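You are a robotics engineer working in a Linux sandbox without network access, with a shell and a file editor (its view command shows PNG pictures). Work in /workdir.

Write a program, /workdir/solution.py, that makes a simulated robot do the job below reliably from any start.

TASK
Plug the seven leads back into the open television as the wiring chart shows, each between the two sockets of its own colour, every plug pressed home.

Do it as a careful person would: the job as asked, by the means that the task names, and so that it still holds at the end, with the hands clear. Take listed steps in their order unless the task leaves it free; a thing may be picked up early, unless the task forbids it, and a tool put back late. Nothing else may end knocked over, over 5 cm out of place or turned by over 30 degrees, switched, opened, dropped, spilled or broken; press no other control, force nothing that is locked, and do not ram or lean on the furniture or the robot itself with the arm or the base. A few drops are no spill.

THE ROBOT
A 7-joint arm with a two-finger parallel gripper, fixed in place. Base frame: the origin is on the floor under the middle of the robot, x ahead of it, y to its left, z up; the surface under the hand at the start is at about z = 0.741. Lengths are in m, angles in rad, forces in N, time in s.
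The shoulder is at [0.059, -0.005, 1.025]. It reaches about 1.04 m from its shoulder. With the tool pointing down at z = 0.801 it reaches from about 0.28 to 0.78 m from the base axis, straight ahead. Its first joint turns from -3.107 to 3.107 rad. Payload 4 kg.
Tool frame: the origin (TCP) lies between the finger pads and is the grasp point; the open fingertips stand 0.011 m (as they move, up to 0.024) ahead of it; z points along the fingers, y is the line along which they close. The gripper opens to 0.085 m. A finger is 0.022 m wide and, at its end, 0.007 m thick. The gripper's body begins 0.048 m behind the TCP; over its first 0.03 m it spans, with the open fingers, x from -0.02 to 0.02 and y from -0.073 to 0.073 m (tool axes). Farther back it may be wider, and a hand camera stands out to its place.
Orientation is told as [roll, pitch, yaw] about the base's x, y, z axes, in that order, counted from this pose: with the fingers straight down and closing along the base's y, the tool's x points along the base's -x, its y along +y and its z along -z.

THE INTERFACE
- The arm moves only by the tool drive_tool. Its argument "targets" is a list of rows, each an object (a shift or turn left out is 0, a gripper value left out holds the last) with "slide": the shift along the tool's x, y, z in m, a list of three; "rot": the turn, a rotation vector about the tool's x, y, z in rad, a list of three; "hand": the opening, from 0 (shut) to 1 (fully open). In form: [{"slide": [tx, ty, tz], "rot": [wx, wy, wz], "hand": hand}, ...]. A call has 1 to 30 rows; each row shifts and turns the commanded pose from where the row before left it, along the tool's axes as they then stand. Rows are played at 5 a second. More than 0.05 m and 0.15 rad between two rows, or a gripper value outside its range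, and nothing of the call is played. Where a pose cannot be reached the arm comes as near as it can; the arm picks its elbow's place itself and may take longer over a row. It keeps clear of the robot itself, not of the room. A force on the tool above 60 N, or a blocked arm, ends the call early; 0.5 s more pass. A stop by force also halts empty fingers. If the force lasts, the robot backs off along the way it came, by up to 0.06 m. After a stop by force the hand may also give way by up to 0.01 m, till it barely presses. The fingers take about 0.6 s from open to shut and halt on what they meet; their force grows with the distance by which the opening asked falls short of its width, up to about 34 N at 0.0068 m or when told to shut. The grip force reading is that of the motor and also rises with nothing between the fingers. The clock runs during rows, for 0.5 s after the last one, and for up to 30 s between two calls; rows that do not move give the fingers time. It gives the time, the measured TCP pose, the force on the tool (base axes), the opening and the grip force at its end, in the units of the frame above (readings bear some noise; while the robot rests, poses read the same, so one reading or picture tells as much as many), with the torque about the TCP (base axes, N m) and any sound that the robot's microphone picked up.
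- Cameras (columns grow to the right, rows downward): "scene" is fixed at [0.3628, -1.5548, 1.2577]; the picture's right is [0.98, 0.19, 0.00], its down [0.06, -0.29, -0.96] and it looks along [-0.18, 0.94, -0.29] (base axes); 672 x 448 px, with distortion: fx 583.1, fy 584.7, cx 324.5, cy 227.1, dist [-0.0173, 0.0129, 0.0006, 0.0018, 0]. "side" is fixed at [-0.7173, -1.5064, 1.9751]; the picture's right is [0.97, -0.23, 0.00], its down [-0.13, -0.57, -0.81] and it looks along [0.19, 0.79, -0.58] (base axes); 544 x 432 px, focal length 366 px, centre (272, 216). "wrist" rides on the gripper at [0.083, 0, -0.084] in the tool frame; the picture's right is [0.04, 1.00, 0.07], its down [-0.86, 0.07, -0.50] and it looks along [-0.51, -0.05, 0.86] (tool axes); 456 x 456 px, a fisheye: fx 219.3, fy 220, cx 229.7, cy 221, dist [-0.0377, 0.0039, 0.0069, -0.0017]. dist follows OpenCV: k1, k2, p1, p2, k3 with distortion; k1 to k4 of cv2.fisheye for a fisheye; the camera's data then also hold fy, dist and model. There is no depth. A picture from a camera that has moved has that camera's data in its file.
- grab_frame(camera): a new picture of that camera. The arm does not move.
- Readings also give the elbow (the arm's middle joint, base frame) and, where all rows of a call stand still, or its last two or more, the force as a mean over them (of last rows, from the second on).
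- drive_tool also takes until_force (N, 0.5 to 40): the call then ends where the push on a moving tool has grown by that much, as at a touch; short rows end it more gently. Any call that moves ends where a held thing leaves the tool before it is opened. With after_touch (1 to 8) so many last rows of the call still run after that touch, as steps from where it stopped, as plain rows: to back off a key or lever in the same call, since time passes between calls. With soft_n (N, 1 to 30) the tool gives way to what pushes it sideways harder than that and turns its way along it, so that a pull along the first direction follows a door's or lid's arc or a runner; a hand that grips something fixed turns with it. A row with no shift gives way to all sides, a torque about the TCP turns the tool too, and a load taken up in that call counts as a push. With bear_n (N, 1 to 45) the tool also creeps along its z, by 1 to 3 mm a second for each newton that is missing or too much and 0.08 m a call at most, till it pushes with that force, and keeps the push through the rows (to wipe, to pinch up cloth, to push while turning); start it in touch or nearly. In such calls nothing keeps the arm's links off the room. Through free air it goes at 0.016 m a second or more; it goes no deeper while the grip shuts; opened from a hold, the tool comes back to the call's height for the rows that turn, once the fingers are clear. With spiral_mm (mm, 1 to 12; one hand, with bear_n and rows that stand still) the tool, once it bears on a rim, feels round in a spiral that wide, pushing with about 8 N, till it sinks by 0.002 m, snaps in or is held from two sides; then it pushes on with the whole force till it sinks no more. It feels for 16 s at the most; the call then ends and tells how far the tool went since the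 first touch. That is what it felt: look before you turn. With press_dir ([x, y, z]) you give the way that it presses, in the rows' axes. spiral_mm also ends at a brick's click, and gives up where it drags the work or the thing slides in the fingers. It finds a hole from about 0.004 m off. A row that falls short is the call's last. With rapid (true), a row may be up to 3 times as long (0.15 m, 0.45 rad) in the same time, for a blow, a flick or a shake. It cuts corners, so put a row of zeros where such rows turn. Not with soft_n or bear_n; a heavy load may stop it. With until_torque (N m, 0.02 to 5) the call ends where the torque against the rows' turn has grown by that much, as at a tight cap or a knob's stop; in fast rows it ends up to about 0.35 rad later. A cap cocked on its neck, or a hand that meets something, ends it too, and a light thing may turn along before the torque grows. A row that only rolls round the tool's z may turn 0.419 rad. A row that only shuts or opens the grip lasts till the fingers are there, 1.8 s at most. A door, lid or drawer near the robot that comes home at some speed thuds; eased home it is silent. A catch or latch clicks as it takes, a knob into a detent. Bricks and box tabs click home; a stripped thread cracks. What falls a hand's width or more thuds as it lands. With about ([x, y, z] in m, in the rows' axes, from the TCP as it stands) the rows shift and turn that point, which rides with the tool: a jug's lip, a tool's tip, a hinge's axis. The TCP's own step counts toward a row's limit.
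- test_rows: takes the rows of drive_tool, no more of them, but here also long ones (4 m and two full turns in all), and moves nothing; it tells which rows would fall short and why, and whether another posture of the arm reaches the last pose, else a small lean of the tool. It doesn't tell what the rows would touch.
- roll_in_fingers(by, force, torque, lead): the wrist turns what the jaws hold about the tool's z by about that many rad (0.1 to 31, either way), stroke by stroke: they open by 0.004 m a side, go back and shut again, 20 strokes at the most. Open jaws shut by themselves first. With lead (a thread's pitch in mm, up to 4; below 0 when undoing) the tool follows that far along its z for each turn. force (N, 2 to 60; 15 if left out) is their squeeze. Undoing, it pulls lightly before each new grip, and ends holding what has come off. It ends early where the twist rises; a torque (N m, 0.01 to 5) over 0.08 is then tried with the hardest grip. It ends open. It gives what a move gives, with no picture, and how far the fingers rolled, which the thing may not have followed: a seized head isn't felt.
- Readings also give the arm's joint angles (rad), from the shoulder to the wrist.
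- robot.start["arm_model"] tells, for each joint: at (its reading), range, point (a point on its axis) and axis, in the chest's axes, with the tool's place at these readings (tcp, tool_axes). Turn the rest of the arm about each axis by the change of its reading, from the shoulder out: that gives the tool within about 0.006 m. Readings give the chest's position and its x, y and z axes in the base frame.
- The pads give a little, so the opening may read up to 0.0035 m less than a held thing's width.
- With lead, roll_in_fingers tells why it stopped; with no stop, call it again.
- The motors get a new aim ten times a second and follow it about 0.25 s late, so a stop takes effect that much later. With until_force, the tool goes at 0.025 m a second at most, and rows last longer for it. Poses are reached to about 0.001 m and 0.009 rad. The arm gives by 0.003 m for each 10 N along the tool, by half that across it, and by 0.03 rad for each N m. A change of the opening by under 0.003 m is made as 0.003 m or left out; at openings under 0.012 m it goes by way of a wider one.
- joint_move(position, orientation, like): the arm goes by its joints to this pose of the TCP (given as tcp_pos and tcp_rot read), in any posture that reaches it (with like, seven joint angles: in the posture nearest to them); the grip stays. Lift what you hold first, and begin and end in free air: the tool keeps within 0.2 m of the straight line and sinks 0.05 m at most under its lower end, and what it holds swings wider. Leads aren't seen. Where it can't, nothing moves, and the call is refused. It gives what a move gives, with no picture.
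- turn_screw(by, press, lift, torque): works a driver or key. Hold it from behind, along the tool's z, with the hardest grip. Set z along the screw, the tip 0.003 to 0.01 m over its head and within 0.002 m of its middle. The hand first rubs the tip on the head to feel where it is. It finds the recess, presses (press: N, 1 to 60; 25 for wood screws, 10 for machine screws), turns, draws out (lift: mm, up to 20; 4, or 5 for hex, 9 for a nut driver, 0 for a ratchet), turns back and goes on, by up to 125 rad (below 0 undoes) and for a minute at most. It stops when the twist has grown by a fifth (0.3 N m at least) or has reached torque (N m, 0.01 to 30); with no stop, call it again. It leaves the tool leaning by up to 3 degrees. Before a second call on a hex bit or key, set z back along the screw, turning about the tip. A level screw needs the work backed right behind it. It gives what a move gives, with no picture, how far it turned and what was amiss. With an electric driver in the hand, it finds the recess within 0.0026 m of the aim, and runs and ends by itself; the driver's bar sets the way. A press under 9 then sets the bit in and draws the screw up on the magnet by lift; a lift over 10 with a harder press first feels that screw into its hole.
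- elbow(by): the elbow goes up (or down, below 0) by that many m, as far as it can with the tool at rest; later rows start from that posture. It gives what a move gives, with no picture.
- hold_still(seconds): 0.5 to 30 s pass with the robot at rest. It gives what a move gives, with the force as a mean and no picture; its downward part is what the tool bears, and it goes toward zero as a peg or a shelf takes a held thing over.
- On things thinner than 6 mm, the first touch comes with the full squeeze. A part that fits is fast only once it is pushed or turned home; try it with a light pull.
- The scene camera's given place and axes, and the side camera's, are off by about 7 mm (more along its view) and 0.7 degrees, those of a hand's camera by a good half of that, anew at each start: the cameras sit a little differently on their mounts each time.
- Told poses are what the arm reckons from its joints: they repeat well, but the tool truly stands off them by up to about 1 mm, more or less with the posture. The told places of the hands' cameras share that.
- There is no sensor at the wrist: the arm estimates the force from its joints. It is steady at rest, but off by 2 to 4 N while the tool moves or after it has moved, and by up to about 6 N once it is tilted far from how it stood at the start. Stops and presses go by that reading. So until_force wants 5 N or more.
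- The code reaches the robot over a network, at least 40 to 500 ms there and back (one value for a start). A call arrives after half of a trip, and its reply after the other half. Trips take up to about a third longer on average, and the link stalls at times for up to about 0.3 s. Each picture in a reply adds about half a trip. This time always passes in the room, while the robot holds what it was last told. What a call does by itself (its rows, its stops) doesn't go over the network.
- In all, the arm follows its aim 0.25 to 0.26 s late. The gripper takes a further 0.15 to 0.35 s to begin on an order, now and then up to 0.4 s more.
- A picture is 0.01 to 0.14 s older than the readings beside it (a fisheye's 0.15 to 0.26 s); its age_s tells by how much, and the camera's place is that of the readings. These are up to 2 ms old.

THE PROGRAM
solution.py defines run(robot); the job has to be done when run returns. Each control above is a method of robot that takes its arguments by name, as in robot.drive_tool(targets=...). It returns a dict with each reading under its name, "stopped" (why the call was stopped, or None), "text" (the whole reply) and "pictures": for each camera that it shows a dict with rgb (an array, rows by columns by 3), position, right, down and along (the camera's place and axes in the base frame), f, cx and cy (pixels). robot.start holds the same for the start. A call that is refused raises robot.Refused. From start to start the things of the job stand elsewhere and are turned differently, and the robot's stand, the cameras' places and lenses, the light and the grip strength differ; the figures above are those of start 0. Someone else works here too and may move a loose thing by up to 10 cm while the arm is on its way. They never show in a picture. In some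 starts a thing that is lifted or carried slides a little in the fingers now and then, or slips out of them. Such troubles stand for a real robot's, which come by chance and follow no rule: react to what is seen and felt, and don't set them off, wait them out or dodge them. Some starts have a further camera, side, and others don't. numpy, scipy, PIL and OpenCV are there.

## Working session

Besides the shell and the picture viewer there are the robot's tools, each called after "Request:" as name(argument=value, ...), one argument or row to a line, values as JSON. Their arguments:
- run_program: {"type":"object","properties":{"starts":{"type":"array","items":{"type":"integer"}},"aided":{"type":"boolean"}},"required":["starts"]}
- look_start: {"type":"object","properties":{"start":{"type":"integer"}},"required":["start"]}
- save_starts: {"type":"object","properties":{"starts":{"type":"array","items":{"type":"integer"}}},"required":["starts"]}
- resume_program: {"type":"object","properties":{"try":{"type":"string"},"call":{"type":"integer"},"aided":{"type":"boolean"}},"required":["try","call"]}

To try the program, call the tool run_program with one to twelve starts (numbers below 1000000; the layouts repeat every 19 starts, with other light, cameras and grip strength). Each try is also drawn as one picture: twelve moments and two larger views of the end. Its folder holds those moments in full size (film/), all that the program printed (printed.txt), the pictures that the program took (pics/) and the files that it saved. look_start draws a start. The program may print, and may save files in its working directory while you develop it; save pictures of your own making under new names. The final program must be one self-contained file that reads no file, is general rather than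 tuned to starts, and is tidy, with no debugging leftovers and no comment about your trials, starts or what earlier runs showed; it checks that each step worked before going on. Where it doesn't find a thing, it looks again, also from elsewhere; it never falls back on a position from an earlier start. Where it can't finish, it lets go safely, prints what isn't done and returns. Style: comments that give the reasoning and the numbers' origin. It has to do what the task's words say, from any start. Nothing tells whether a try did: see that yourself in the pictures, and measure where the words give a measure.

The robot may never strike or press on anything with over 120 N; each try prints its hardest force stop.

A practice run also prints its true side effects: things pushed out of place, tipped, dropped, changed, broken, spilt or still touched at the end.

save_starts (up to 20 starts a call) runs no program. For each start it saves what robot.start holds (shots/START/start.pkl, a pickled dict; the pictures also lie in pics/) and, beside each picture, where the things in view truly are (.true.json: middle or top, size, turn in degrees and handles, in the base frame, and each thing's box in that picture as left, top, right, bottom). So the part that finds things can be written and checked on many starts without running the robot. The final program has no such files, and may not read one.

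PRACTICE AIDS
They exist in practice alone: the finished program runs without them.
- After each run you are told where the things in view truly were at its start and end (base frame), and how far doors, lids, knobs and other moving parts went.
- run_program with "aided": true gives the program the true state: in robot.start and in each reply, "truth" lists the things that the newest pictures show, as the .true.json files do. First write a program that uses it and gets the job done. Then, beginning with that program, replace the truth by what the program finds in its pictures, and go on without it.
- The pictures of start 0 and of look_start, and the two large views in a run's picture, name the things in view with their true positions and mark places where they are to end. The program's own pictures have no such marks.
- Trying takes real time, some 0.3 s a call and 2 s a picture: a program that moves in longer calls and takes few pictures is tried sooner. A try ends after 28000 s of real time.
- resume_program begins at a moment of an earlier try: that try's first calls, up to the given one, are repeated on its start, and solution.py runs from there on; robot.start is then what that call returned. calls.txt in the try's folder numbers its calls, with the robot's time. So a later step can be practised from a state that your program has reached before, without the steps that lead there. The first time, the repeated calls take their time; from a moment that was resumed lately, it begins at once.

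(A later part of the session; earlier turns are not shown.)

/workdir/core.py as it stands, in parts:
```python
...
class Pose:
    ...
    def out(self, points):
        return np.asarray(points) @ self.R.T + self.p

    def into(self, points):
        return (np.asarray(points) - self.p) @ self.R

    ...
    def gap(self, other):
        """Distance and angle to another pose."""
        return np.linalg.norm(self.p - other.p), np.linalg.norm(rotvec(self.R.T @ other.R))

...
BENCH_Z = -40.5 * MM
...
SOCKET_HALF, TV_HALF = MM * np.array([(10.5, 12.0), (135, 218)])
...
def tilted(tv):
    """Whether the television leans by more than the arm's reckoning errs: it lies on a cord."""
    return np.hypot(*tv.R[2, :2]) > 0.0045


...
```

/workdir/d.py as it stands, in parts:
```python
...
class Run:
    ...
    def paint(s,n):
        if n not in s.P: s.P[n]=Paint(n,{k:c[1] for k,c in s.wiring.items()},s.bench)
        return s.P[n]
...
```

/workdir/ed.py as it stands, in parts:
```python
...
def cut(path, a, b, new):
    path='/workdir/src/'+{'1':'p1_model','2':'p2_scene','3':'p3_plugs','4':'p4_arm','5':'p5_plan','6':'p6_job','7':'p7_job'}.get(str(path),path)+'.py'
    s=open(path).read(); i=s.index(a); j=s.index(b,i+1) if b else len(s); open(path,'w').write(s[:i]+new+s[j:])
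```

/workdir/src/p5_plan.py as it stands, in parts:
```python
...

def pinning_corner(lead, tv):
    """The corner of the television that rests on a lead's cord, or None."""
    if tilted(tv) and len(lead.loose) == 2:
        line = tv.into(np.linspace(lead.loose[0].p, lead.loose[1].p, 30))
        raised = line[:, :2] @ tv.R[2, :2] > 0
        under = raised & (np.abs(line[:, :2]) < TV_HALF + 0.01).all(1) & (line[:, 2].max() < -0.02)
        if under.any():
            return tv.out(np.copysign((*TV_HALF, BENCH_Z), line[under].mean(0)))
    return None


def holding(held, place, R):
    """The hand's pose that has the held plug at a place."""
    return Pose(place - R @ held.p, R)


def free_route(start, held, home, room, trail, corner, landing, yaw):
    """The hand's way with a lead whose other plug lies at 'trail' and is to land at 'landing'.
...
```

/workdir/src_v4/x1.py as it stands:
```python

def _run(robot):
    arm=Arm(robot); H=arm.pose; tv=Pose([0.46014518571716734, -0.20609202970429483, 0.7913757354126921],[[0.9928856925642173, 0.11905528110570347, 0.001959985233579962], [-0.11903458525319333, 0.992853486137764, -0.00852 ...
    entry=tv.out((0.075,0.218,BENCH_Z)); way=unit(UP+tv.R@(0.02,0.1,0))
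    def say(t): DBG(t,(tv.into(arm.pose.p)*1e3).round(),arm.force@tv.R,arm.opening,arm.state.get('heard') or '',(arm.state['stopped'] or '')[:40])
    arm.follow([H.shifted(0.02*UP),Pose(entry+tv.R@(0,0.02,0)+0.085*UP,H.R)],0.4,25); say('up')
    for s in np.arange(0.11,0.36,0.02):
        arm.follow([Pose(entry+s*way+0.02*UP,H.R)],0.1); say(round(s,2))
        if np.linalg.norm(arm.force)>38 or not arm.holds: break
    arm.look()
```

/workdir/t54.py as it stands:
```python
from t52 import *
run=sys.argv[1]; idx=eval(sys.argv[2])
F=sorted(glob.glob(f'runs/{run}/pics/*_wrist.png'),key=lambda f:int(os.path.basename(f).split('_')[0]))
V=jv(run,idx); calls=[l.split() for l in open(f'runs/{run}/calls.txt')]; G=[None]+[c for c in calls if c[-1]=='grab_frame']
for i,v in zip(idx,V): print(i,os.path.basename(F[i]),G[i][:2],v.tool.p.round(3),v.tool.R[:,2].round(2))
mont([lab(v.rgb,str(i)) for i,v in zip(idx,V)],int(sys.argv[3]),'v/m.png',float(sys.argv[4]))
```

```bash
cd /workdir && export OMP_NUM_THREADS=1 OPENBLAS_NUM_THREADS=1; sed -n 60,150p runs/027_start118/printed.txt | grep -vE '^ +fit' | sed -E 's/ +/ /g' | cut -c1-300; python3 t54.py 027_start118 "[2,5,8,9,12,13,16,18,34,50]" 4 0.85
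```

```text
 near 0 0.13 [-0.31 0.2 0.01] [149 7 1] False [-0.25 0.55 0.17] TRUE-est [-0.7 0.2 0.4] tilt 81
 width 0.018 wanted 0.012 [-0.8 -1.9 2.4]
 carry stop stopped in row 6: the force on the tool changed by as much as was asked; the commanded pose now lies on the row's line, as far along as the tool got [ 0.1 -0.6 -1.6] 0.018 [ 0.06 0.57 -0.06 1.81 0.05 0.76 -0.81]
 plan none
brown lead: the lead was held back or lost on the way
== green 0 t 158.1 pic 18 call 73 real 569 cpu 99
 tv shift [-13.28 7.97 0. ] 0.0589
 tv shift [-0.06 -0.17 0. ] -0.0001
 posture -0.0066 7
 posture -0.005 33
 posture 0.0 35
 posture -0.11 36
 found brown 0.57 [182. 140. -35.] None
 found brown -0.0075 [ 13. 247. -34.] [ 71. 293. -39.]
 found brown 0.44 [ 12. 248. -32.] None
 seen brown 3 [array([ 13.4, 247. , -34. ]), array([ 12.3, 248.2, -31.9])] [128 11 87] TRUE-est [ 0.6 -0.4 -0.1] tilt 78
 plan 12.04 plug [ 12 248] GROUND [-31 264] w 12 slant 78 g 0.59 tail 0 lean [-0. 0.] lying [216 250] yaw 0.85 orbit None
 near 0.02 0.11 [ 0.7 -0.67 0.02] [128 12 88] False [ 0.14 0.07 21. ] TRUE-est [ 1.5 -0.2 -0.3] tilt 78
 near 0 0.0817 [-0.44 0.54 -0.02] [127 10 88] False [-0.36 -0.05 -0.3 ] TRUE-est [ 0.8 -0.5 -0.4] tilt 78
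 width 0.012 wanted 0.012 [-0.1 0.7 1.6]
 carry stop stopped in row 7: the force on the tool changed by as much as was asked; the commanded pose now lies on the row's line, as far along as the tool got [ 2.3 -0.4 -3. ] 0.012 [-0.64 0.95 -1.28 1.79 0.98 1.2 0.92]
 plan none
brown lead: the lead was held back or lost on the way
== green 0 t 286.8 pic 34 call 140 real 698 cpu 124
 tv shift [-3.23 1.59 0. ] 0.0132
 tv shift [-0.12 -0.21 0. ] -0.0001
 posture 0.0 33
 posture -0.0109 0
 posture -0.0053 37
 posture 0.0 31
 found brown 0.64 [178. 144. -36.] None
 found brown 0.14 [ 6. 239. -33.] [ 78. 291. -40.]
 found brown 0.61 [ 5. 241. -31.] None
 seen brown 3 [array([ 5.7, 239.2, -33.1]), array([ 5.1, 241. , -31.3])] [102 5 42] TRUE-est [-0.5 0.3 -1.2] tilt 84
 plan 11.66 plug [ 5 241] GROUND [-23 283] w 12 slant -85 g 0.0 tail 0 lean [-0. 0.] lying [224 265] yaw 1.28 orbit None
 near 0.02 0.36 [ 0.84 -0.76 -0.02] [102 4 44] False [-0.99 -0.45 19.5 ] TRUE-est [ 0.4 0.8 -1.6] tilt 84
 near 0 0.54 [ 0.24 -0.79 -0.02] [105 -3 47] False [-0.03 0.41 0.3 ] TRUE-est [ 1.2 0.3 -2. ] tilt 84
 width 0.012 wanted 0.012 [ 0.5 -0.3 0.6]
 carry stop stopped in row 9: the force on the tool changed by as much as was asked; the commanded pose now lies on the row's line, as far along as the tool got [ 2.3 -0.6 -1.8] 0.012 [-0.69 0.98 -1.44 1.76 -2.14 -1.36 0.77]
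 plan none
brown lead: the lead was held back or lost on the way
== green 0 t 425.1 pic 50 call 205 real 846 cpu 156
 posture 0.14 21
 tv shift [-2.42 1.5 0. ] 0.0172
 tv shift [-0.13 0.2 0. ] -0.0003
 posture -0.13 33
 posture -0.0276 0
 posture -0.0136 36
 posture 0.0 37
 found brown 0.4 [ 8. 233. -29.] None
 found brown 0.0147 [153. 160. -33.] [163. 272. -36.]
 found green 0.61 [-30. 406. -36.] None
 seen green 3 [array([-29. , 405.4, -40.9]), array([-29.7, 406.3, -36.2])] [175 0 0] TRUE-est [ 1.2 -0.3 -1.3] tilt 90
 plan 4.78 plug [-30 406] socket [-25 -48] w 18 slant 39 g 3.03 tail 0 lean [ 0.6 -0. ] lying [ -71 -245] yaw -3.05 orbit None
 posture -0.13 14
 near 0.02 0.13 [ 0.52 -1.22 -0.01] [173 2 -8] False [ 0.09 -0.13 18.71] TRUE-est [ 2. -1. -1.3] tilt 90
 near 0 0.17 [ 0.34 0.26 -0. ] [173 3 -9] False [ 0.67 -0.6 0.31] TRUE-est [ 2.3 -0.7 -1.1] tilt 90
 width 0.018 wanted 0.018 [ 4.5 -1.3 -0.3]
 held [ 0.32 0. -0.05] [ 0. 0.14 -0. ] 0.018 TRUE-est [ 1.9 -0.9 -1. ] tilt 90
2 009_wrist.png ['8', '13.3'] [ 0.378 -0.168  1.001] [ 0.27 -0.13 -0.95]
5 023_wrist.png ['19', '33.8'] [ 0.358 -0.053  0.971] [ 0.51 -0.23 -0.83]
8 040_wrist.png ['32', '54.7'] [ 0.518 -0.017  0.974] [-0.16 -0.36 -0.92]
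9 044_wrist.png ['35', '67.8'] [0.557 0.113 0.981] [ 0.34  0.06 -0.94]
12 054_wrist.png ['44', '80.7'] [ 0.5   -0.494  0.981] [ 0.24 -0.25 -0.94]
13 058_wrist.png ['47', '114.6'] [ 0.378 -0.168  1.001] [ 0.27 -0.13 -0.95]
16 068_wrist.png ['56', '122.8'] [0.433 0.152 0.822] [ 0.   -0.01 -1.  ]
18 079_wrist.png ['65', '135.9'] [0.486 0.062 0.774] [ 0. -0. -1.]
34 154_wrist.png ['132', '263.8'] [0.477 0.042 0.776] [ 0. -0. -1.]
50 226_wrist.png ['197', '398.9'] [0.464 0.049 0.777] [-0.01 -0.   -1.  ]
```

View /workdir/v/m.png

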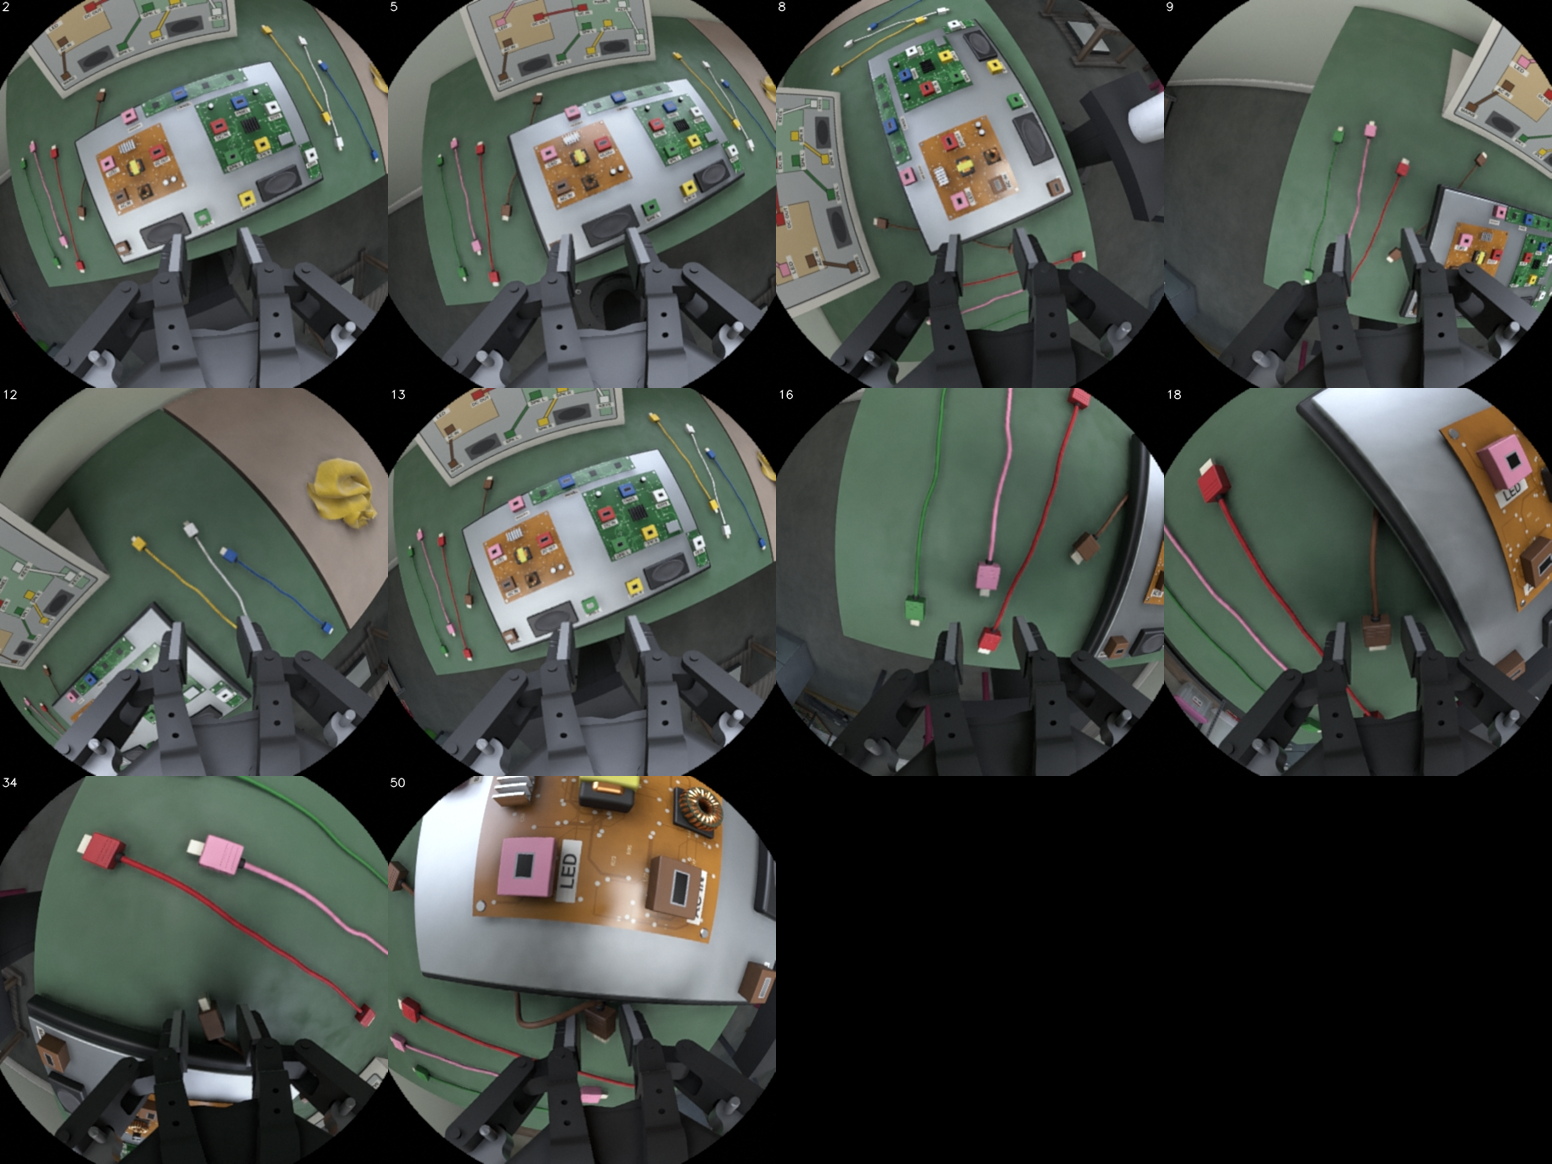

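```bash
cd /workdir && export OMP_NUM_THREADS=1 OPENBLAS_NUM_THREADS=1; grep -n "tilted" src/*.py; sed -n '/^def tilted/,/^def /p' src/p1_model.py src/p2_scene.py; sed -n '/^def calibrate/,/^def /p' src/p2_scene.py; sed -n '/^def ground_height/,/^def /p' src/p1_model.py src/p2_scene.py; cat d.py | head -80; cat > t60.py <<'E'
from d import *
import glob
for n in sorted(glob.glob('runs/02[07]_start*')+glob.glob('runs/01[5-9]_start*')):
    try:
        r=Run(os.path.basename(n))
    except Exception as e:
        continue
    s=int(n.split('start')[1])
    print(n,s%19,(r.tv.R[2,:2]*1e3).round(1),r.tv.p.round(4))
E
python3 t60.py
```

```text
src/p1_model.py:215:def tilted(tv):
src/p1_model.py:222:    slope = tv.R[2, :2] * tilted(tv)
src/p5_plan.py:380:    if tilted(tv) and len(lead.loose) == 2:
src/p6_job.py:95:        """Pictures of the sockets with the wrist turned and tilted every way."""
def tilted(tv):
    """Whether the television leans by more than the arm's reckoning errs: it lies on a cord."""
    return np.hypot(*tv.R[2, :2]) > 0.0045


def ground_height(points, tv):
def calibrate(views, tv):
    """Fits the television's pose and the camera's offset on its mount to the slots seen.

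    The told camera is several millimetres off, a slot forgives half of one. Views with the
    wrist turned different ways tell the two unknowns apart. Returns (tv, mount), or None.
    """
    def place(x):
        for view in views:
            view.camera = view.told.nudged(x[:6])
        return tv.nudged(x[6:])

    def misfit(x):
        slots = place(x).out(SOCKETS)
        errors = [view.project(slots[[k for k, _ in seen]]) - [pixel for _, pixel in seen]
                  for view, seen in zip(views, sightings) if seen]
        return np.append(np.concatenate(errors), 10 * x[:6])

    # The fit begins at the height and turn at which the most slots are seen.
    x = max((np.array([0] * 8 + [rise, 0, 0, yaw]) for rise in RISES for yaw in (0, -0.025, 0.025)),
            key=lambda x: sum(len(sight_slots(view, place(x), 24 * MM, 0.7)) for view in views))
    for reach, tolerance in ((24, 3), (12, 1.5), (6, 0.5), (3, 0.25)):      # mm and pixels
        sightings = [sight_slots(view, place(x), reach * MM) for view in views]
        if sum(len(seen) >= 3 for seen in sightings) < 4:
            return None
        fit = least_squares(misfit, x, loss='cauchy', f_scale=tolerance, x_scale=MM)
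        x = fit.x
        DBG('cal', [len(s) for s in sightings], np.median(np.abs(fit.fun)), x * 1e3)
    # A wrong fit can suit a few views well. The right one finds half of all slots, and several
    # in every view but perhaps one.
    counts = sorted(len(sight_slots(view, place(x), 2 * MM)) for view in views)
    DBG('counts', counts)
    sound = np.median(np.abs(fit.fun)) < 0.4 and counts[1] >= 5 and np.mean(counts) >= 7
    return (place(x), x[:6]) if sound else None


def hues(tints):
def ground_height(points, tv):
    """Height of the bench or the television under points, all in the television's frame."""
    slope = tv.R[2, :2] * tilted(tv)
    height = BENCH_Z - points[..., :2] @ slope - np.abs(slope) @ TV_HALF
    for low, high in TV_BOXES:
        over = ((points[..., :2] >= low[:2]) & (points[..., :2] <= high[:2])).all(-1)
        height = np.where(over, np.maximum(height, high[2]), height)
    return height


# ---------------------------------------------------------------------------
# Pictures, the television and the chart
# ---------------------------------------------------------------------------

# Errors in height to allow for: the stand's height and the camera's place along its view may each
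# be a centimetre off, which changes the scale of all that is seen.
RISES = (0.0, -0.011, 0.011, -0.022, 0.022)


class View:
    """One picture of the wrist's fisheye camera, with the hand's pose when it was taken."""

    def __init__(self, picture, tool, opening, mount):
        self.rgb = np.asarray(picture['rgb'], np.float32)
        self.focal = np.array([picture['f'], picture.get('fy', picture['f'])])
        self.centre = np.array([picture['cx'], picture['cy']])
        self.dist = picture['dist']
        u, _, vt = np.linalg.svd(np.array([picture[k] for k in ('right', 'down', 'along')]).T)
        self.told = Pose(picture['position'], u @ vt)
        self.tool, self.opening = tool, opening
        self.camera = self.told.nudged(mount)
        self.free = self._free_pixels()
        self.striking = unlike(self.rgb, cv2.medianBlur(np.uint8(self.rgb), 61))

    def project(self, points):
        q = self.camera.into(points)
        r = np.hypot(q[..., 0], q[..., 1]) + 1e-12
        t = np.minimum(np.arctan2(r, q[..., 2]), 1.5)
        k, t2 = self.dist, t * t
        bent = t * (1 + t2 * (k[0] + t2 * (k[1] + t2 * (k[2] + t2 * k[3]))))
        return q[..., :2] * (bent / r)[..., None] * self.focal + self.centre

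    def _free_pixels(self):
        """1 where the picture shows the room: inside the lens's circle and beside the hand."""
        free = np.zeros(self.rgb.shape[:2], np.uint8)
        rim = self.project(self.camera.out((np.tan(1.11), 0, 1)))       # the lens sees 130 degrees
        cv2.circle(free, self.centre.astype(int), int(rim[0] - self.centre[0]), 1, -1)
        for low, high in hand_boxes(self.opening)[:9]:
            self._blank(free, self.tool.out(box_surface(low, high, 0.02)))
        return free.astype(np.float32)

    def _blank(self, mask, points):
        pixels = np.round(self.project(points)).astype(np.int32)
        cv2.fillConvexPoly(mask, cv2.convexHull(pixels), 0)

    def blank_chart(self, chart):
        """Leaves out the chart and its stand, tile by tile since the lens bends it."""
        tile = np.array([CHART_HEIGHT / 4, CHART_HALF_WIDTH / 3, 0])
        for corner in itertools.product(range(4), range(-3, 3), [0]):
            face = chart.out(box_surface(corner * tile, corner * tile + tile, 1))
            self._blank(self.free, np.vstack([face, face * (1, 1, 0) + chart.p * UP]))

    def sample(self, points):
        """Colours at a grid of points, and whether they are in sight."""
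        pixels = self.project(points)
        return look_up(self.rgb, pixels), look_up(self.free, pixels) > 0.99


def look_up(image, pixels):
from core import *
import pickle,sys,time,os
from mont import mont
np.set_printoptions(precision=4,suppress=True,linewidth=200)
def loadv(run,m=np.zeros(6)):
    L=pickle.load(open(run+'/log.pkl','rb')); vs=[]
    for d in L:
        if 'wrist' not in d['pictures']: vs.append(None); continue
        v=View(d['pictures']['wrist'],Pose(d['state']['tcp_pos'],tool_axes(d['state']['tcp_rot'])),d['state']['grip_width'],m); v.truth=d.get('truth'); vs.append(v)
    return vs
def u8(a): return np.clip(a,0,255).astype(np.uint8).copy()
def overlay(v,pose,paint,half=55,sc=1.5,place=None):
    c=CloseUp(v,pose.p if place is None else place,paint); im=cv2.resize(u8(c.sharp[100-half:100+half,100-half:100+half,:3]),None,fx=sc,fy=sc,interpolation=cv2.INTER_CUBIC)
    for mid,h in ((0,BODY_HALF),(TIP_MIDDLE,paint.tip_half)):
        q=(c.project(pose.p[None],pose.R[None],mid+CORNERS*h)[0]-(100-half)+0.5)*sc-0.5
        eye=pose.into(c.eye)-mid; vis=((eye[FACE_AXES]*FACE_SIDES-h[FACE_AXES])>0).any(1)
        for (i,j),w in zip(EDGES,vis):
            if w: cv2.line(im,(q[i]*16).astype(int),(q[j]*16).astype(int),(255,0,255),1,cv2.LINE_AA,4)
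    return im
def ypr(P):
    a=Rotation.from_matrix(P.R).as_euler('ZYX',degrees=True); a[2]=(a[2]+45)%180-45; return np.round(a,1)
def scene(s):
    p,R,m,cp,cR,col=pickle.load(open('v/scenes.pkl','rb'))[s]; vs=loadv(f'runs/007_start{s}',m); tv=Pose(p,R)
    for v in vs: v.blank_chart(Pose(cp,cR))
    b=bench_tint(vs,tv); P={n:Paint(n,{k:c[1] for k,c in col.items()},b) for n in COLOURS}
    return tv,m,Pose(cp,cR),col,P,vs
import glob
def unp(x):
    if isinstance(x,(tuple,list)) and len(x)==3 and isinstance(x[0],str) and x[0]=='Pose': return Pose(x[1],x[2])
    if isinstance(x,(list,tuple)): return [unp(y) for y in x]
    if isinstance(x,dict): return {k:unp(v) for k,v in x.items()}
    return x
class Run:
    def __init__(s,name):
        s.name=name; s.dir='runs/'+name; s.L=pickle.load(open(s.dir+'/log.pkl','rb')); s.ev=[unp(e) for e in s.L['events']]
        s.files=sorted(glob.glob(s.dir+'/pics/*_wrist.png'),key=lambda f:int(os.path.basename(f).split('_')[0]))[1:]
        e=s.ev[0]; s.tv,s.chart,s.mount,s.wiring,s.bench=e['tv'],e['chart'],e['mount'],e['wiring'],e['bench']; s.P={}
    def paint(s,n):
        if n not in s.P: s.P[n]=Paint(n,{k:c[1] for k,c in s.wiring.items()},s.bench)
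        return s.P[n]
    def rgb(s,i): return cv2.imread(s.files[i])[...,::-1]
    def view(s,i):
        d=s.L['pics'][i]; v=View(dict(d['pictures']['wrist'],rgb=s.rgb(i)),Pose(d['state']['tcp_pos'],tool_axes(d['state']['tcp_rot'])),d['state']['grip_width'],s.mount)
        v.truth=d['truth']; return v
    def truth(s,i,name,pose):
        T=[t for t in s.L['pics'][i]['truth'] or [] if t['name']==name+' plug']
        return min(T,key=lambda t:np.linalg.norm(t['centre']-pose.p)) if T else None
    def events(s,tag): return [e for e in s.ev if e['tag']==tag]
def lab(im,t):
    im=u8(im); cv2.putText(im,t,(2,12),cv2.FONT_HERSHEY_SIMPLEX,0.45,(255,255,255),1,cv2.LINE_AA); return im
class FakeRobot:
    Refused=Exception
    def __init__(s,start): s.start=start
def job_at(r,pic):
    """Job state as of a picture number, from the events."""
    job=Job(FakeRobot(r.L['start'])); job.arm.mount=r.mount; sc=job.scout; sc.room=Room(r.tv,r.chart)
    job.arm.state=dict(r.L['start'],**r.L['pics'][pic]['state'])
    sc.leads=[Lead(n,list(p),None) for n,(p,_) in r.wiring.items()]; L={l.name:l for l in sc.leads}
    for e in r.ev:
        if e['pic']>pic: break
        if e['tag']=='press': sock=int(np.linalg.norm(sc.room.tv.out(SOCKETS)-e['home'].p,axis=1).argmin())
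        if e['tag']=='pushed' and e['snapped']:
            l=[l for l in sc.leads if sock in l.sockets][0]; l.seated=list(set(l.seated+[sock])); l.loose=[]
        if e['tag']=='inspect': L[e['name']].seated=list(e['seated']); L[e['name']].loose=list(e['found'])
        if e['tag']=='state':
            sc.room=Room(e['tv'],r.chart)
            for n,(se,lo,mi) in e['leads'].items(): L[n].seated,L[n].loose,L[n].misses=list(se),list(lo),mi
    return job,L
def why(job,lead):
    room=job.room; P=Planner(job.arm,room,job.scout.leads,lead); firm,rough=[],[]
    for plug in lead.loose:
        room.furnish(P.leads,lead,[plug]); firm+=grasps(plug,room,job.arm.kinematics.spans); rough+=hauls(plug,room)
        print(' plug',plug.p,(room.tv.into(plug.p)*1e3).round(),DBGypr(room.tv.inverse()*plug))
    room.furnish(P.leads,lead,lead.loose)
    f=lambda G:[(round(float(g.cost),1),round(g.width*1e3),round(np.degrees(np.arctan2(g.held.R[0,0],g.held.R[2,0])))) for g in G]
    print(' firm',f(firm),'rough',f(rough))
    c=collections.defaultdict(list)
    for p in P.to_sockets(firm):
        path=path_of(p); key=(f([p.grasp])[0][2],tuple((-path[-2].R[:,2]@room.tv.R)[:2].round(1).tolist()),int(p.socket))
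        if room.hand_clearance(path[-2],p.grasp.width+0.01)[1]<0.003: w='end'
runs/017_start12 12 [-0.4  1.1] [0.4372 0.0203 0.7885]
runs/017_start13 13 [0.3 0.1] [ 0.5894 -0.1352  0.7808]
runs/017_start14 14 [-1.6  2.2] [0.5366 0.019  0.7743]
runs/017_start15 15 [-1.  -0.2] [ 0.5048 -0.1074  0.7894]
runs/017_start16 16 [-2.3 -0.3] [ 0.3615 -0.1631  0.7869]
runs/017_start17 17 [-2.6 -2.4] [ 0.4689 -0.132   0.7795]
runs/017_start18 18 [-1.6 -0.8] [ 0.48   -0.1267  0.7733]
runs/017_start21 2 [-0.7 -0.8] [ 0.4923 -0.0322  0.7717]
runs/017_start22 3 [-2.6  0.4] [0.4549 0.0365 0.7879]
runs/017_start23 4 [-3.9  7.3] [ 0.4602 -0.2062  0.7907]
runs/017_start25 6 [-3.1 -1. ] [ 0.4183 -0.0994  0.7878]
runs/017_start26 7 [-1.3 -2. ] [ 0.3725 -0.0708  0.7707]
runs/018_start16 16 [-2.3 -0.3] [ 0.3615 -0.1631  0.7869]
runs/019_start16 16 [-2.3 -0.3] [ 0.3615 -0.1631  0.7869]
runs/020_start27 8 [0.1 0.7] [0.4516 0.0604 0.7861]
runs/020_start28 9 [-0.9  1. ] [ 0.5454 -0.0557  0.7816]
runs/020_start29 10 [-3.7  0.8] [ 0.4574 -0.0349  0.7803]
runs/020_start30 11 [0.2 2.1] [0.5387 0.0561 0.7849]
runs/020_start32 13 [ 1.2 -1.5] [ 0.59   -0.1356  0.7869]
runs/020_start35 16 [ 0.6 -0.6] [ 0.362  -0.163   0.7822]
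runs/020_start36 17 [-3.5 -0.7] [ 0.4694 -0.131   0.7861]
runs/020_start38 0 [-1.  1.] [ 0.4274 -0.1277  0.7719]
runs/020_start42 4 [0. 8.] [ 0.461  -0.2064  0.7801]
runs/020_start43 5 [-2.5 -0.6] [ 0.4843 -0.0217  0.7726]
runs/020_start45 7 [-2.   0.2] [ 0.3725 -0.0703  0.7888]
runs/027_start100 5 [-1.5 -1.3] [ 0.4836 -0.0222  0.7718]
runs/027_start106 11 [-2.4 -2.2] [0.538  0.0557 0.7724]
runs/027_start107 12 [-2.5 -0.1] [0.4364 0.0201 0.7823]
runs/027_start111 16 [-0.2  2.2] [ 0.3626 -0.1625  0.7785]
runs/027_start112 17 [ 0.8 -1.3] [ 0.4703 -0.1317  0.7849]
runs/027_start113 18 [-3.7  2.4] [ 0.4801 -0.1259  0.773 ]
runs/027_start114 0 [-1.6 -0. ] [ 0.4272 -0.128   0.7774]
runs/027_start115 1 [-1.  -1.4] [ 0.5214 -0.2144  0.7834]
runs/027_start116 2 [0.6 2. ] [ 0.4923 -0.0316  0.7811]
runs/027_start117 3 [ 0.3 -3. ] [0.4556 0.0357 0.7783]
runs/027_start118 4 [-1.9  1.2] [ 0.4603 -0.208   0.7898]
runs/027_start39 1 [-1.1  0.3] [ 0.5212 -0.2144  0.774 ]
```

```bash
cd /workdir && grep -E '^==|lead:|   plan|snag|carry stop|slots|tv shift \[ *-?([0-9]{2}|[2-9])|tv shift None|Not' runs/027_start118/printed.txt | sed -E 's/ +/ /g; s/ real.*//; s/stopped in row[^[]*//' | cut -c1-150 | tail -n +91 | head -90; grep -n "TV_HALF =\|BENCH_Z =\|CORD_LENGTH" src/p1_model.py; sed -n '/^def tv_shift/,/^def /p' src/p2_scene.py
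```

```text
 plan none
brown lead: the lead was held back or lost on the way
== brown 0 t 2811.5 pic 283 call 1514
 tv shift [-39.42 21.01 0. ] 0.17
 plan 7.87 plug [146 201] GROUND [ -81 -290] w 12 slant -96 g 1.5 tail 0 lean [-0.1 0. ] lying [ 145 -391] yaw 2.75 orbit None
 carry stop [ 2.1 -2. -4.6] 0.018 [ 0.71 0.66 0.77 2.04 -0.71 0.71 -2.35]
 plan none
brown lead: the lead was held back or lost on the way
== brown 0 t 2934.4 pic 298 call 1575
 tv shift [ 6.61 -5.5 0. ] -0.0244
brown lead: its plug is not where it was expected
== white 0 t 3028.3 pic 308 call 1618
 plan 1.01 plug [ 110 -449] socket [ 30 -155] w 18 slant 30 g 2.19 tail 0 lean [ 0.5 -0. ] lying [ -47 -302] yaw 0.57 orbit None
== white 1 t 3203.7 pic 325 call 1716
 tv shift [-2.44 2.15 0. ] 0.0038
 plan 2.42 plug [ -37 -325] socket [ -75 -193] w 18 slant 33 g 2.05 tail 0 lean [-0.5 -0. ] lying None yaw -1.83 orbit -0.78
slots {10: 1, 12: 2, 13: 1}
== brown 0 t 3312.4 pic 341 call 1792
 plan 11.64 plug [-25 109] GROUND [ -67 -357] w 4 slant -84 g 2.42 tail 0.044 lean [-0. 0.] lying [ 125 -438] yaw -1.94 orbit None
brown lead: the fingers closed on nothing
== brown 0 t 3369.6 pic 347 call 1821
 plan 7.91 plug [-22 111] GROUND [ -82 -416] w 4 slant 96 g 1.5 tail 0.054 lean [-0.1 0. ] lying [ 102 -493] yaw -1.48 orbit None
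brown lead: the fingers closed on nothing
== brown 0 t 3444.1 pic 352 call 1849
 plan 9.44 plug [ 43 127] GROUND [ -67 -335] w 4 slant -117 g 2.7 tail 0.034 lean [-0.4 0.2] lying [ 133 -420] yaw 0.71 orbit None
brown lead: the fingers closed on nothing
== brown 0 t 3517.3 pic 360 call 1886
brown lead: its plug is not where it was expected
== brown 0 t 3578.5 pic 370 call 1922
 plan 6.88 plug [ 42 127] GROUND [ -2 -319] w 4 slant 70 g 2.85 tail 0.094 lean [ 0.3 -0.1] lying [ 148 -383] yaw -1.8 orbit None
 carry stop [ 0.7 -0.3 -1. ] 0.0019 [ 0.51 0.53 0.17 2.11 0.42 0.64 -2.17]
 plan none
brown lead: the lead was held back or lost on the way
== brown 0 t 3705.7 pic 382 call 1977
 tv shift [ 9.24 -6.41 0. ] -0.0443
 plan 5.6 plug [ 37 132] GROUND [222 331] w 4 slant 75 g 2.35 tail 0.074 lean [ 0.2 -0.1] lying [392 268] yaw -1.55 orbit None
 carry stop [ 3.5 2.7 -1.4] 0.0019 [-2.11 -0.93 -1.88 1.98 -0.67 0.94 -1.2 ]
 plan none
brown lead: the lead was held back or lost on the way
== brown 0 t 3826.4 pic 396 call 2033
 tv shift [ 6.37 -3.61 0. ] -0.0275
brown lead: its plug is not where it was expected
== brown 0 t 3905.6 pic 409 call 2074
brown lead: its plug is not where it was expected
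== brown 0 t 3985.0 pic 421 call 2114
brown lead: its plug is not where it was expected
== brown 0 t 4071.9 pic 433 call 2154
brown lead: its plug is not where it was expected
slots {12: 4, 13: 2}
== brown 0 t 4199.1 pic 452 call 2215
brown lead: its plug is not where it was expected
== brown 0 t 4274.6 pic 464 call 2251
brown lead: its plug is not where it was expected
== brown 0 t 4352.8 pic 476 call 2289
brown lead: it is not to be seen
== brown 0 t 4398.1 pic 485 call 2316
brown lead: its plug is not where it was expected
slots {12: 4, 13: 2}
Not plugged in at both ends: brown
120:BENCH_Z = -40.5 * MM
127:SOCKET_HALF, TV_HALF = MM * np.array([(10.5, 12.0), (135, 218)])
157:CORD_LENGTH, CORD_RADIUS = 0.22, 2 * MM
158:CORD_LENGTHS = {'white': 0.236, 'yellow': 0.216, 'green': 0.234, 'red': 0.233, 'blue': 0.228,
def tv_shift(before, tv_before, now, tv):
    """How the television has moved, in its own frame, between two like views; or None."""
    grid = plane_grid(0.25, 0.33, MM) + (0, 0, -0.011)
    on_tv = np.uint8((np.abs(grid[..., :2]) < (0.13, 0.21)).all(-1))
    sift, features = cv2.SIFT_create(), []
    for view, frame, mask in ((before, tv_before, on_tv), (now, tv, 1)):
        rgb, seen = view.sample(frame.out(grid))
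        features.append(sift.detectAndCompute(np.uint8(rgb.mean(-1)), np.uint8(seen * mask)))
    (old, old_marks), (new, new_marks) = features
    if min(len(old), len(new)) < 10:
        return None
    pairs = np.float32([(old[a.queryIdx].pt, new[a.trainIdx].pt)
                        for a, b in cv2.BFMatcher().knnMatch(old_marks, new_marks, 2)
                        if a.distance < 0.7 * b.distance])
    if len(pairs) < 10:
        return None
    places = np.float32(pairs[..., ::-1] + grid[0, 0, :2] / MM)
    move, agree = cv2.estimateAffinePartial2D(places[:, 0].copy(), places[:, 1].copy(),
                                              ransacReprojThreshold=1.5)
    if move is None or agree.sum() < 10:
        return None
    return Pose((*(move[:, 2] * MM), 0), turn(np.arctan2(move[1, 0], move[0, 0]) * UP))
```

```bash
cd /workdir && for r in 017_start23 020_start42; do echo $r; grep -E '^==|lead:|   plan|snag|carry stop|slots|tv shift \[ *-?([0-9]{2}|[2-9])|found brown' runs/$r/printed.txt | sed -E 's/ +/ /g; s/ real.*//; s/stopped in row[^[]*//' | cut -c1-150 | grep -A6 -E "== brown|found brown" | head -40; done; cat mkx.py mkx2.py; cat src/x1.py
```

```text
017_start23
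 found brown 0.8 [ -3. 264. -37.] None
 found brown 0.5 [201. 135. -36.] [ 71. 301. -43.]
== green 0 t 83.5 pic 12 call 42
 plan 4.1 plug [-83 411] socket [-25 -48] w 18 slant 39 g 2.38 tail 0 lean [0.6 0. ] lying [ -71 -245] yaw -3.13 orbit None
 carry stop [-1.7 0.5 0.4] 0.0 [ 0.05 0.8 -0.55 1.18 0.14 1.55 2.45]
 plan none
green lead: the lead was held back or lost on the way
== green 0 t 177.1 pic 19 call 73
--
== brown 0 t 1737.1 pic 150 call 866
 found brown 0.79 [ -3. 268. -39.] None
 found brown 0.25 [202. 135. -37.] [228. 206. -42.]
 found brown 0.78 [ -3. 267. -38.] None
 plan 12.41 plug [ -3 267] GROUND [-60 270] w 12 slant -90 g 0.0 tail 0 lean [-0. 0.] lying [188 270] yaw 0.59 orbit None
== brown 0 t 1899.9 pic 165 call 929
 tv shift [23.18 -7.32 0. ] -0.1
 found brown 0.59 [ 65. 266. -28.] None
 plan 3.04 plug [ 65 266] socket [-12 152] w 12 slant 39 g 1.94 tail 0 lean [-0. 0.6] lying [ 49 306] yaw 2.53 orbit None
== brown 1 t 2009.3 pic 174 call 982
 found brown 0.0 None [ 31. 239. -45.]
 found brown 0.39 [ 39. 230. -21.] [ 25. 243. -31.]
 plan 4.13 plug [ 39 230] socket [-98 192] w 18 slant 36 g 2.31 tail 0 lean [ 0.6 -0. ] lying None yaw -1.52 orbit 1.57
== white 0 t 2111.7 pic 185 call 1041
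 plan 1.1 plug [ 189 -325] socket [ -75 -193] w 18 slant 30 g 1.85 tail 0 lean [-0.5 -0. ] lying [ -14 -347] yaw -3.04 orbit None
== white 1 t 2232.6 pic 193 call 1100
 plan 3.73 plug [ -34 -361] socket [ 30 -155] w 18 slant 30 g 1.85 tail 0 lean [-0.5 -0. ] lying None yaw 5.13 orbit 1.6
slots {}
020_start42
 found brown 0.76 [ -3. 264. -36.] None
 found brown 0.42 [201. 135. -37.] [ 72. 304. -45.]
== green 0 t 87.2 pic 12 call 44
 plan 3.05 plug [176 406] socket [-25 -48] w 18 slant 27 g 1.95 tail 0 lean [0.5 0. ] lying [ -71 -245] yaw 0.0224 orbit None
== green 1 t 238.2 pic 20 call 96
 plan 3.74 plug [ -87 -234] socket [-98 35] w 18 slant -45 g 2.75 tail 0 lean [0.7 0. ] lying None yaw -4.77 orbit -2.09
== yellow 0 t 343.1 pic 29 call 152
 plan 2.52 plug [ 224 -270] socket [ -25 -105] w 18 slant 30 g 1.85 tail 0 lean [-0.5 -0. ] lying [ 36 -260] yaw 3.04 orbit None
--
 found brown 0.78 [ -3. 266. -38.] None
 found brown 0.42 [202. 135. -37.] [228. 231. -43.]
 plan 3.87 plug [ 99 -368] socket [ 58 -100] w 18 slant 30 g 1.85 tail 0 lean [0.5 0. ] lying [ -3 -255] yaw -0.22 orbit None
== blue 1 t 1052.8 pic 85 call 484
 plan 3.87 plug [ -19 -265] socket [112 -10] w 18 slant 30 g 1.41 tail 0 lean [-0.5 -0. ] lying None yaw 4.62 orbit 3.1
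 snag 0.02 0 [-0.3 1.4 -5. ] [ 0.06 -0.01 0.05]
 snag 0.08 0 [ 0.4 0.7 -5.7] [ 0.05 -0.01 0.05]
== pink 0 t 1165.9 pic 95 call 548
--
== brown 0 t 1392.5 pic 112 call 671
 found brown 0.75 [ -3. 267. -38.] None
 plan 12.41 plug [ -3 267] GROUND [-60 270] w 12 slant -90 g 0.0 tail 0 lean [0. 0.] lying [188 270] yaw 0.59 orbit None
== brown 0 t 1479.1 pic 118 call 703
 tv shift [30.81 -1.04 0. ] -0.12
 found brown 0.61 [ 48. 257. -29.] None
 plan 2.89 plug [ 48 257] socket [-12 152] w 12 slant 36 g 1.77 tail 0 lean [-0. 0.6] lying [ 49 306] yaw 2.64 orbit None
== brown 1 t 1587.6 pic 127 call 755
 found brown 0.15 [ 36. 233. -27.] [70. 26. -4.]
 plan 11.91 plug [ 36 233] GROUND [-97 291] w 4 slant 83 g 1.56 tail 0.044 lean [-0. -0.] lying None yaw -0.064 orbit 1.02
brown lead: the fingers closed on nothing
== brown 1 t 1637.5 pic 132 call 777
 found brown 0.62 [ 36. 233. -27.] [ 25. 248. -37.]
 plan 9.3 plug [ 36 233] GROUND [-92 283] w 4 slant 61 g 2.03 tail 0.054 lean [ 0.1 -0.2] lying None yaw -0.19 orbit 1.27
== brown 1 t 1704.3 pic 137 call 802
 found brown 0.0 None [ 89. 255. -46.]
 found brown 0.59 [ 78. 234. -32.] [ 81. 228. -50.]
 plan 20.95 plug [ 78 234] GROUND [-38 352] w 12 slant 87 g 3.65 tail 0 lean [-0.2 0.2] lying None yaw 0.74 orbit 0.91
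== brown 1 t 1794.6 pic 146 call 842
 found brown 0.8 [ 60. 275. -32.] [ 80. 279. -45.]
 found brown 0.64 [ 60. 274. -32.] [ 78. 277. -46.]
 plan 5.26 plug [ 60 274] socket [-98 192] w 18 slant 39 g 2.0 tail 0 lean [0.6 0. ] lying None yaw -1.19 orbit 1.68
from d import *
# mkx.py RUN_startN pic [names...]: resume wrapper
r=Run(sys.argv[1]); job,L=job_at(r,int(sys.argv[2])); P=lambda q:f'Pose({q.p.tolist()},{q.R.tolist()})'
open('src/x1.py','w').write(f'''
def _run(robot):
    job=Job(robot); sc=job.scout; job.arm.mount=np.array({r.mount.tolist()}); tv={P(job.room.tv)}; chart={P(r.chart)}
    wiring={ {n:([int(k) for k in p],np.array(c).tolist()) for n,(p,c) in r.wiring.items()} }; bench=np.array({np.array(r.bench).tolist()})
    seated={ {n:[int(k) for k in l.seated] for n,l in L.items()} }
    job.arm.grip(0.034); near=sc.views_all_round(tv); sc.room=Room(tv,chart)
    tints={{n:np.array(c) for n,(p,c) in wiring.items()}}
    sc.leads=[Lead(n,p,Paint(n,tints,bench)) for n,(p,c) in wiring.items()]
    sc.leads.sort(key=lambda lead: SOCKET_TURNS[lead.sockets].sum())
    for l in sc.leads: l.seated=seated[l.name]
    sc.lookouts,sc.overview=[(v,tv) for v in near],near[0]
    DBGS('scene',tv=tv,chart=chart,mount=job.arm.mount,wiring={{n:(p,np.array(c)) for n,(p,c) in wiring.items()}},bench=bench)
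    for v in near: v.blank_chart(chart)
    sc.search(near)
    for l in sc.leads:
        if l.name in {sys.argv[3:]}: job.wire_lead(l)
''')
from t52 import *
# mkx2.py RUN_startN "seated sockets" : resume wrapper that only lets go
run=sys.argv[1]; V=jv(run,range(8)); tv,m=calibrate(V[2:],find_tv(V[:2],NOMINAL_HEIGHT)); w=socket_colours(V[2:],tv); chart=find_chart(V,tv,w); bench=bench_tint(V[2:],tv)
P=lambda q:f'Pose({q.p.tolist()},{q.R.tolist()})'
open('src/x2.py','w').write(f'''
def _run(robot):
    job=Job(robot); sc=job.scout; arm=job.arm; arm.mount=np.array({m.tolist()}); tv={P(tv)}; chart={P(chart)}
    wiring={ {n:([int(k) for k in p],np.array(c).tolist()) for n,(p,c) in w.items()} }; bench=np.array({np.array(bench).tolist()})
    sc.room=Room(tv,chart); tints={{n:np.array(c) for n,(p,c) in wiring.items()}}
    sc.leads=[Lead(n,p,Paint(n,tints,bench)) for n,(p,c) in wiring.items()]
    for l in sc.leads: l.seated=[k for k in {sys.argv[2]} if k in l.sockets]
    DBGS('scene',tv=tv,chart=chart,mount=arm.mount,wiring={{n:(p,np.array(c)) for n,(p,c) in wiring.items()}},bench=bench)
    lead=[l for l in sc.leads if {sys.argv[2]}[-1] in l.sockets][0]
    lead.seated.pop(); sc.room.furnish(sc.leads,lead); lead.seated.append({sys.argv[2]}[-1])
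    drive=arm.drive
    def spy(rows,**k):
        ok=drive(rows,**k)
        if rows!=[{{}}]: DBG('d',len(rows),k.get('until_force'),ok,(tv.into(arm.pose.p)*1e3).round(),arm.pose.R[:,2]@tv.R,(arm.force@tv.R).round(),round(arm.opening*1e3),arm.state.get('heard') or '')
        return ok
    arm.drive=spy
    DBG(arm.opening,arm.force@tv.R,tv.into(arm.pose.p)*1e3,arm.state.get('heard')); arm.look()
    {sys.argv[3]}
    arm.look()
''')

def _run(robot):
    job=Job(robot); sc=job.scout; job.arm.mount=np.array([0.0026302187397342068, 0.000805480382250147, 0.0006130869951414254, -0.00125381305800979, -0.0014406230290050861, -0.00012675928224756521]); tv=Pose([0.361469636105902, -0.16305503814639125, 0.7869190794675633],[[0.9966917871918115, 0.08124032632886513, 0.002343229048152072], [-0.08124083988219476, 0.9966944920056107, 0.00012466319946535673], [-0.002325355806794954, -0.0003146166829804058, 0.9999972468645674]]); chart=Pose([0.585202023142796, -0.10643155768822136, 0.7458876514099289],[[0.4938302860862547, 0.18033760954495884, -0.8506526877213626], [-0.09006123378407795, 0.9836046204385512, 0.1562399591052923], [0.8648818547716547, -0.000545193125143342, 0.5019751787202219]])
    wiring={'white': ([1, 0], [-0.02543911524116993, 0.040140245109796524, 5.436405658721924]), 'yellow': ([2, 3], [0.018598197028040886, 0.8159462213516235, 5.067523956298828]), 'green': ([4, 5], [-0.4013887047767639, 0.13813553750514984, 4.629062652587891]), 'red': ([6, 7], [0.5168593525886536, 0.5728166699409485, 4.591606140136719]), 'blue': ([8, 9], [-0.19514846801757812, -0.4576350450515747, 4.766171932220459]), 'pink': ([11, 10], [0.1985827386379242, 0.11627721041440964, 5.219742774963379]), 'brown': ([13, 12], [0.13106027245521545, 0.32585638761520386, 4.707737922668457])}; bench=np.array([-0.1508585512638092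, 0.08410961180925369, 4.927471160888672])
    seated={'white': [], 'yellow': [3, 2], 'green': [5, 4], 'red': [7, 6], 'blue': [9, 8], 'pink': [10, 11], 'brown': [13]}
    job.arm.grip(0.034); near=sc.views_all_round(tv); sc.room=Room(tv,chart)
    tints={n:np.array(c) for n,(p,c) in wiring.items()}
    sc.leads=[Lead(n,p,Paint(n,tints,bench)) for n,(p,c) in wiring.items()]
    sc.leads.sort(key=lambda lead: SOCKET_TURNS[lead.sockets].sum())
    for l in sc.leads: l.seated=seated[l.name]
    sc.lookouts,sc.overview=[(v,tv) for v in near],near[0]
    DBGS('scene',tv=tv,chart=chart,mount=job.arm.mount,wiring={n:(p,np.array(c)) for n,(p,c) in wiring.items()},bench=bench)
    for v in near: v.blank_chart(chart)
    sc.search(near)
    for l in sc.leads:
        if l.name in ['brown']: job.wire_lead(l)
```

```bash
cd /workdir && export OMP_NUM_THREADS=1 OPENBLAS_NUM_THREADS=1; cat ed.py; cp -r src src_v7; python3 - <<'E'
from ed import *
cut(5,'def pinning_corner','def holding','''def pinning_corner(lead, tv):
    """The corner of the television that rests on a lead's cord, or None.

    Such a lead has a plug on the bench to either side of the corner. Its cord may bend by a
    centimetre, so for a line that only grazes the corner, the television's tilt decides.
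    """
    if len(lead.loose) < 2 or lead.loose[0].gap(lead.loose[1])[0] > lead.paint.length + 0.05:
        return None
    line = tv.into(np.linspace(lead.loose[0].p, lead.loose[1].p, 30))
    raised = tilted(tv) & (line[:, :2] @ tv.R[2, :2] > 0)
    under = (TV_HALF - np.abs(line[:, :2])).min(1) > np.where(raised, -0.01, 0.01)
    if under.any() and line[:, 2].max() < BENCH_Z / 2:
        return tv.out(np.copysign((*TV_HALF, BENCH_Z), line[under].mean(0)))
    return None


''')
E
sed -n '/^def pinning_corner/,/^def free_route/p' src/p5_plan.py; python3 build.py; python3 mkx.py 027_start118 11 brown; python3 build.py dev x1.py; sed -n 40,48p runs/027_start118/calls.txt | cut -c1-100
```

```text
def sub(path, old, new):
    path='/workdir/src/'+{'1':'p1_model','2':'p2_scene','3':'p3_plugs','4':'p4_arm','5':'p5_plan','6':'p6_job','7':'p7_job'}.get(str(path),path)+'.py'
    s=open(path).read(); assert s.count(old)==1,(path,old,s.count(old)); open(path,'w').write(s.replace(old,new))
def cut(path, a, b, new):
    path='/workdir/src/'+{'1':'p1_model','2':'p2_scene','3':'p3_plugs','4':'p4_arm','5':'p5_plan','6':'p6_job','7':'p7_job'}.get(str(path),path)+'.py'
    s=open(path).read(); i=s.index(a); j=s.index(b,i+1) if b else len(s); open(path,'w').write(s[:i]+new+s[j:])
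def pinning_corner(lead, tv):
    """The corner of the television that rests on a lead's cord, or None.

    Such a lead has a plug on the bench to either side of the corner. Its cord may bend by a
    centimetre, so for a line that only grazes the corner, the television's tilt decides.
    """
    if len(lead.loose) < 2 or lead.loose[0].gap(lead.loose[1])[0] > lead.paint.length + 0.05:
        return None
    line = tv.into(np.linspace(lead.loose[0].p, lead.loose[1].p, 30))
    raised = tilted(tv) & (line[:, :2] @ tv.R[2, :2] > 0)
    under = (TV_HALF - np.abs(line[:, :2])).min(1) > np.where(raised, -0.01, 0.01)
    if under.any() and line[:, 2].max() < BENCH_Z / 2:
        return tv.out(np.copysign((*TV_HALF, BENCH_Z), line[under].mean(0)))
    return None


def holding(held, place, R):
    """The hand's pose that has the held plug at a place."""
    return Pose(place - R @ held.p, R)


def free_route(start, held, home, room, trail, corner, landing, yaw):
40 76.6 s drive_tool
41 76.7 s grab_frame
42 79.1 s drive_tool
43 80.6 s drive_tool
44 80.7 s grab_frame
45 113.7 s drive_tool
46 114.5 s drive_tool
47 114.6 s grab_frame
48 117.2 s drive_tool
```

Request:
resume_program(
  try="027_start118",
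  call=44,
  aided=true,
)

```text
start 118: the program ran to its end; ended at 1085 s after 580 calls; force stops 0; side effects: none; picture: runs/028_start118/film.png
truly, at the start (base frame, m): brown lead middle [0.581, -0.021, 0.752]; brown plug middle [0.486, 0.059, 0.754], turned -127.0 degrees; brown plug middle [0.68, -0.098, 0.753], turned -129.0 degrees; pink lead middle [0.578, 0.134, 0.75]; pink plug middle [0.455, 0.148, 0.753], turned -96.0 degrees; pink plug middle [0.702, 0.123, 0.753], turned -96.0 degrees; red lead middle [0.514, 0.101, 0.75]; red plug middle [0.388, 0.143, 0.753], turned -108.0 degrees; red plug middle [0.642, 0.062, 0.753], turned -108.0 degrees; blue lead middle [0.39, -0.598, 0.75]; blue plug middle [0.26, -0.611, 0.753], turned -84.0 degrees; blue plug middle [0.52, -0.583, 0.753], turned -84.0 degrees; green lead middle [0.555, 0.193, 0.75]; green plug middle [0.422, 0.213, 0.753], turned -98.0 degrees; green plug middle [0.687, 0.177, 0.753], turned -98.0 degrees; yellow lead middle [0.53, -0.498, 0.75]
truly, at the end (base frame, m): brown lead middle [0.32, -0.039, 0.83]; brown plug middle [0.385, -0.026, 0.794], turned 96.0 degrees; brown plug middle [0.295, 0.005, 0.794], turned 95.0 degrees; pink lead middle [0.576, 0.084, 0.75]; pink plug middle [0.453, 0.07, 0.753], turned -91.0 degrees; pink plug middle [0.693, 0.122, 0.753], turned -67.0 degrees; red lead middle [0.508, 0.061, 0.75]; red plug middle [0.378, 0.082, 0.753], turned -111.0 degrees; red plug middle [0.641, 0.062, 0.753], turned -91.0 degrees; blue lead middle [0.39, -0.598, 0.75]; blue plug middle [0.26, -0.611, 0.753], turned -84.0 degrees; blue plug middle [0.52, -0.583, 0.753], turned -84.0 degrees; green lead middle [0.555, 0.193, 0.75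]; green plug middle [0.422, 0.213, 0.753], turned -98.0 degrees; green plug middle [0.687, 0.177, 0.753], turned -98.0 degrees; yellow lead middle [0.53, -0.498, 0.75]
                                                                                                                                                                                                                                                                                                                                                                                                                                                                                                                                                                                                                                                                                                                                                                                                                                                                                                                                                                                                                                                                                                                                                                                                                                                                                                                                                                                                                                                                                                                                                                                                                                                                                                                                                                                                                                                                                                                                                                                                                                                                                                                                                                                                                                                                                                                       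                                                                                                                                                                                                                                                                           .
```

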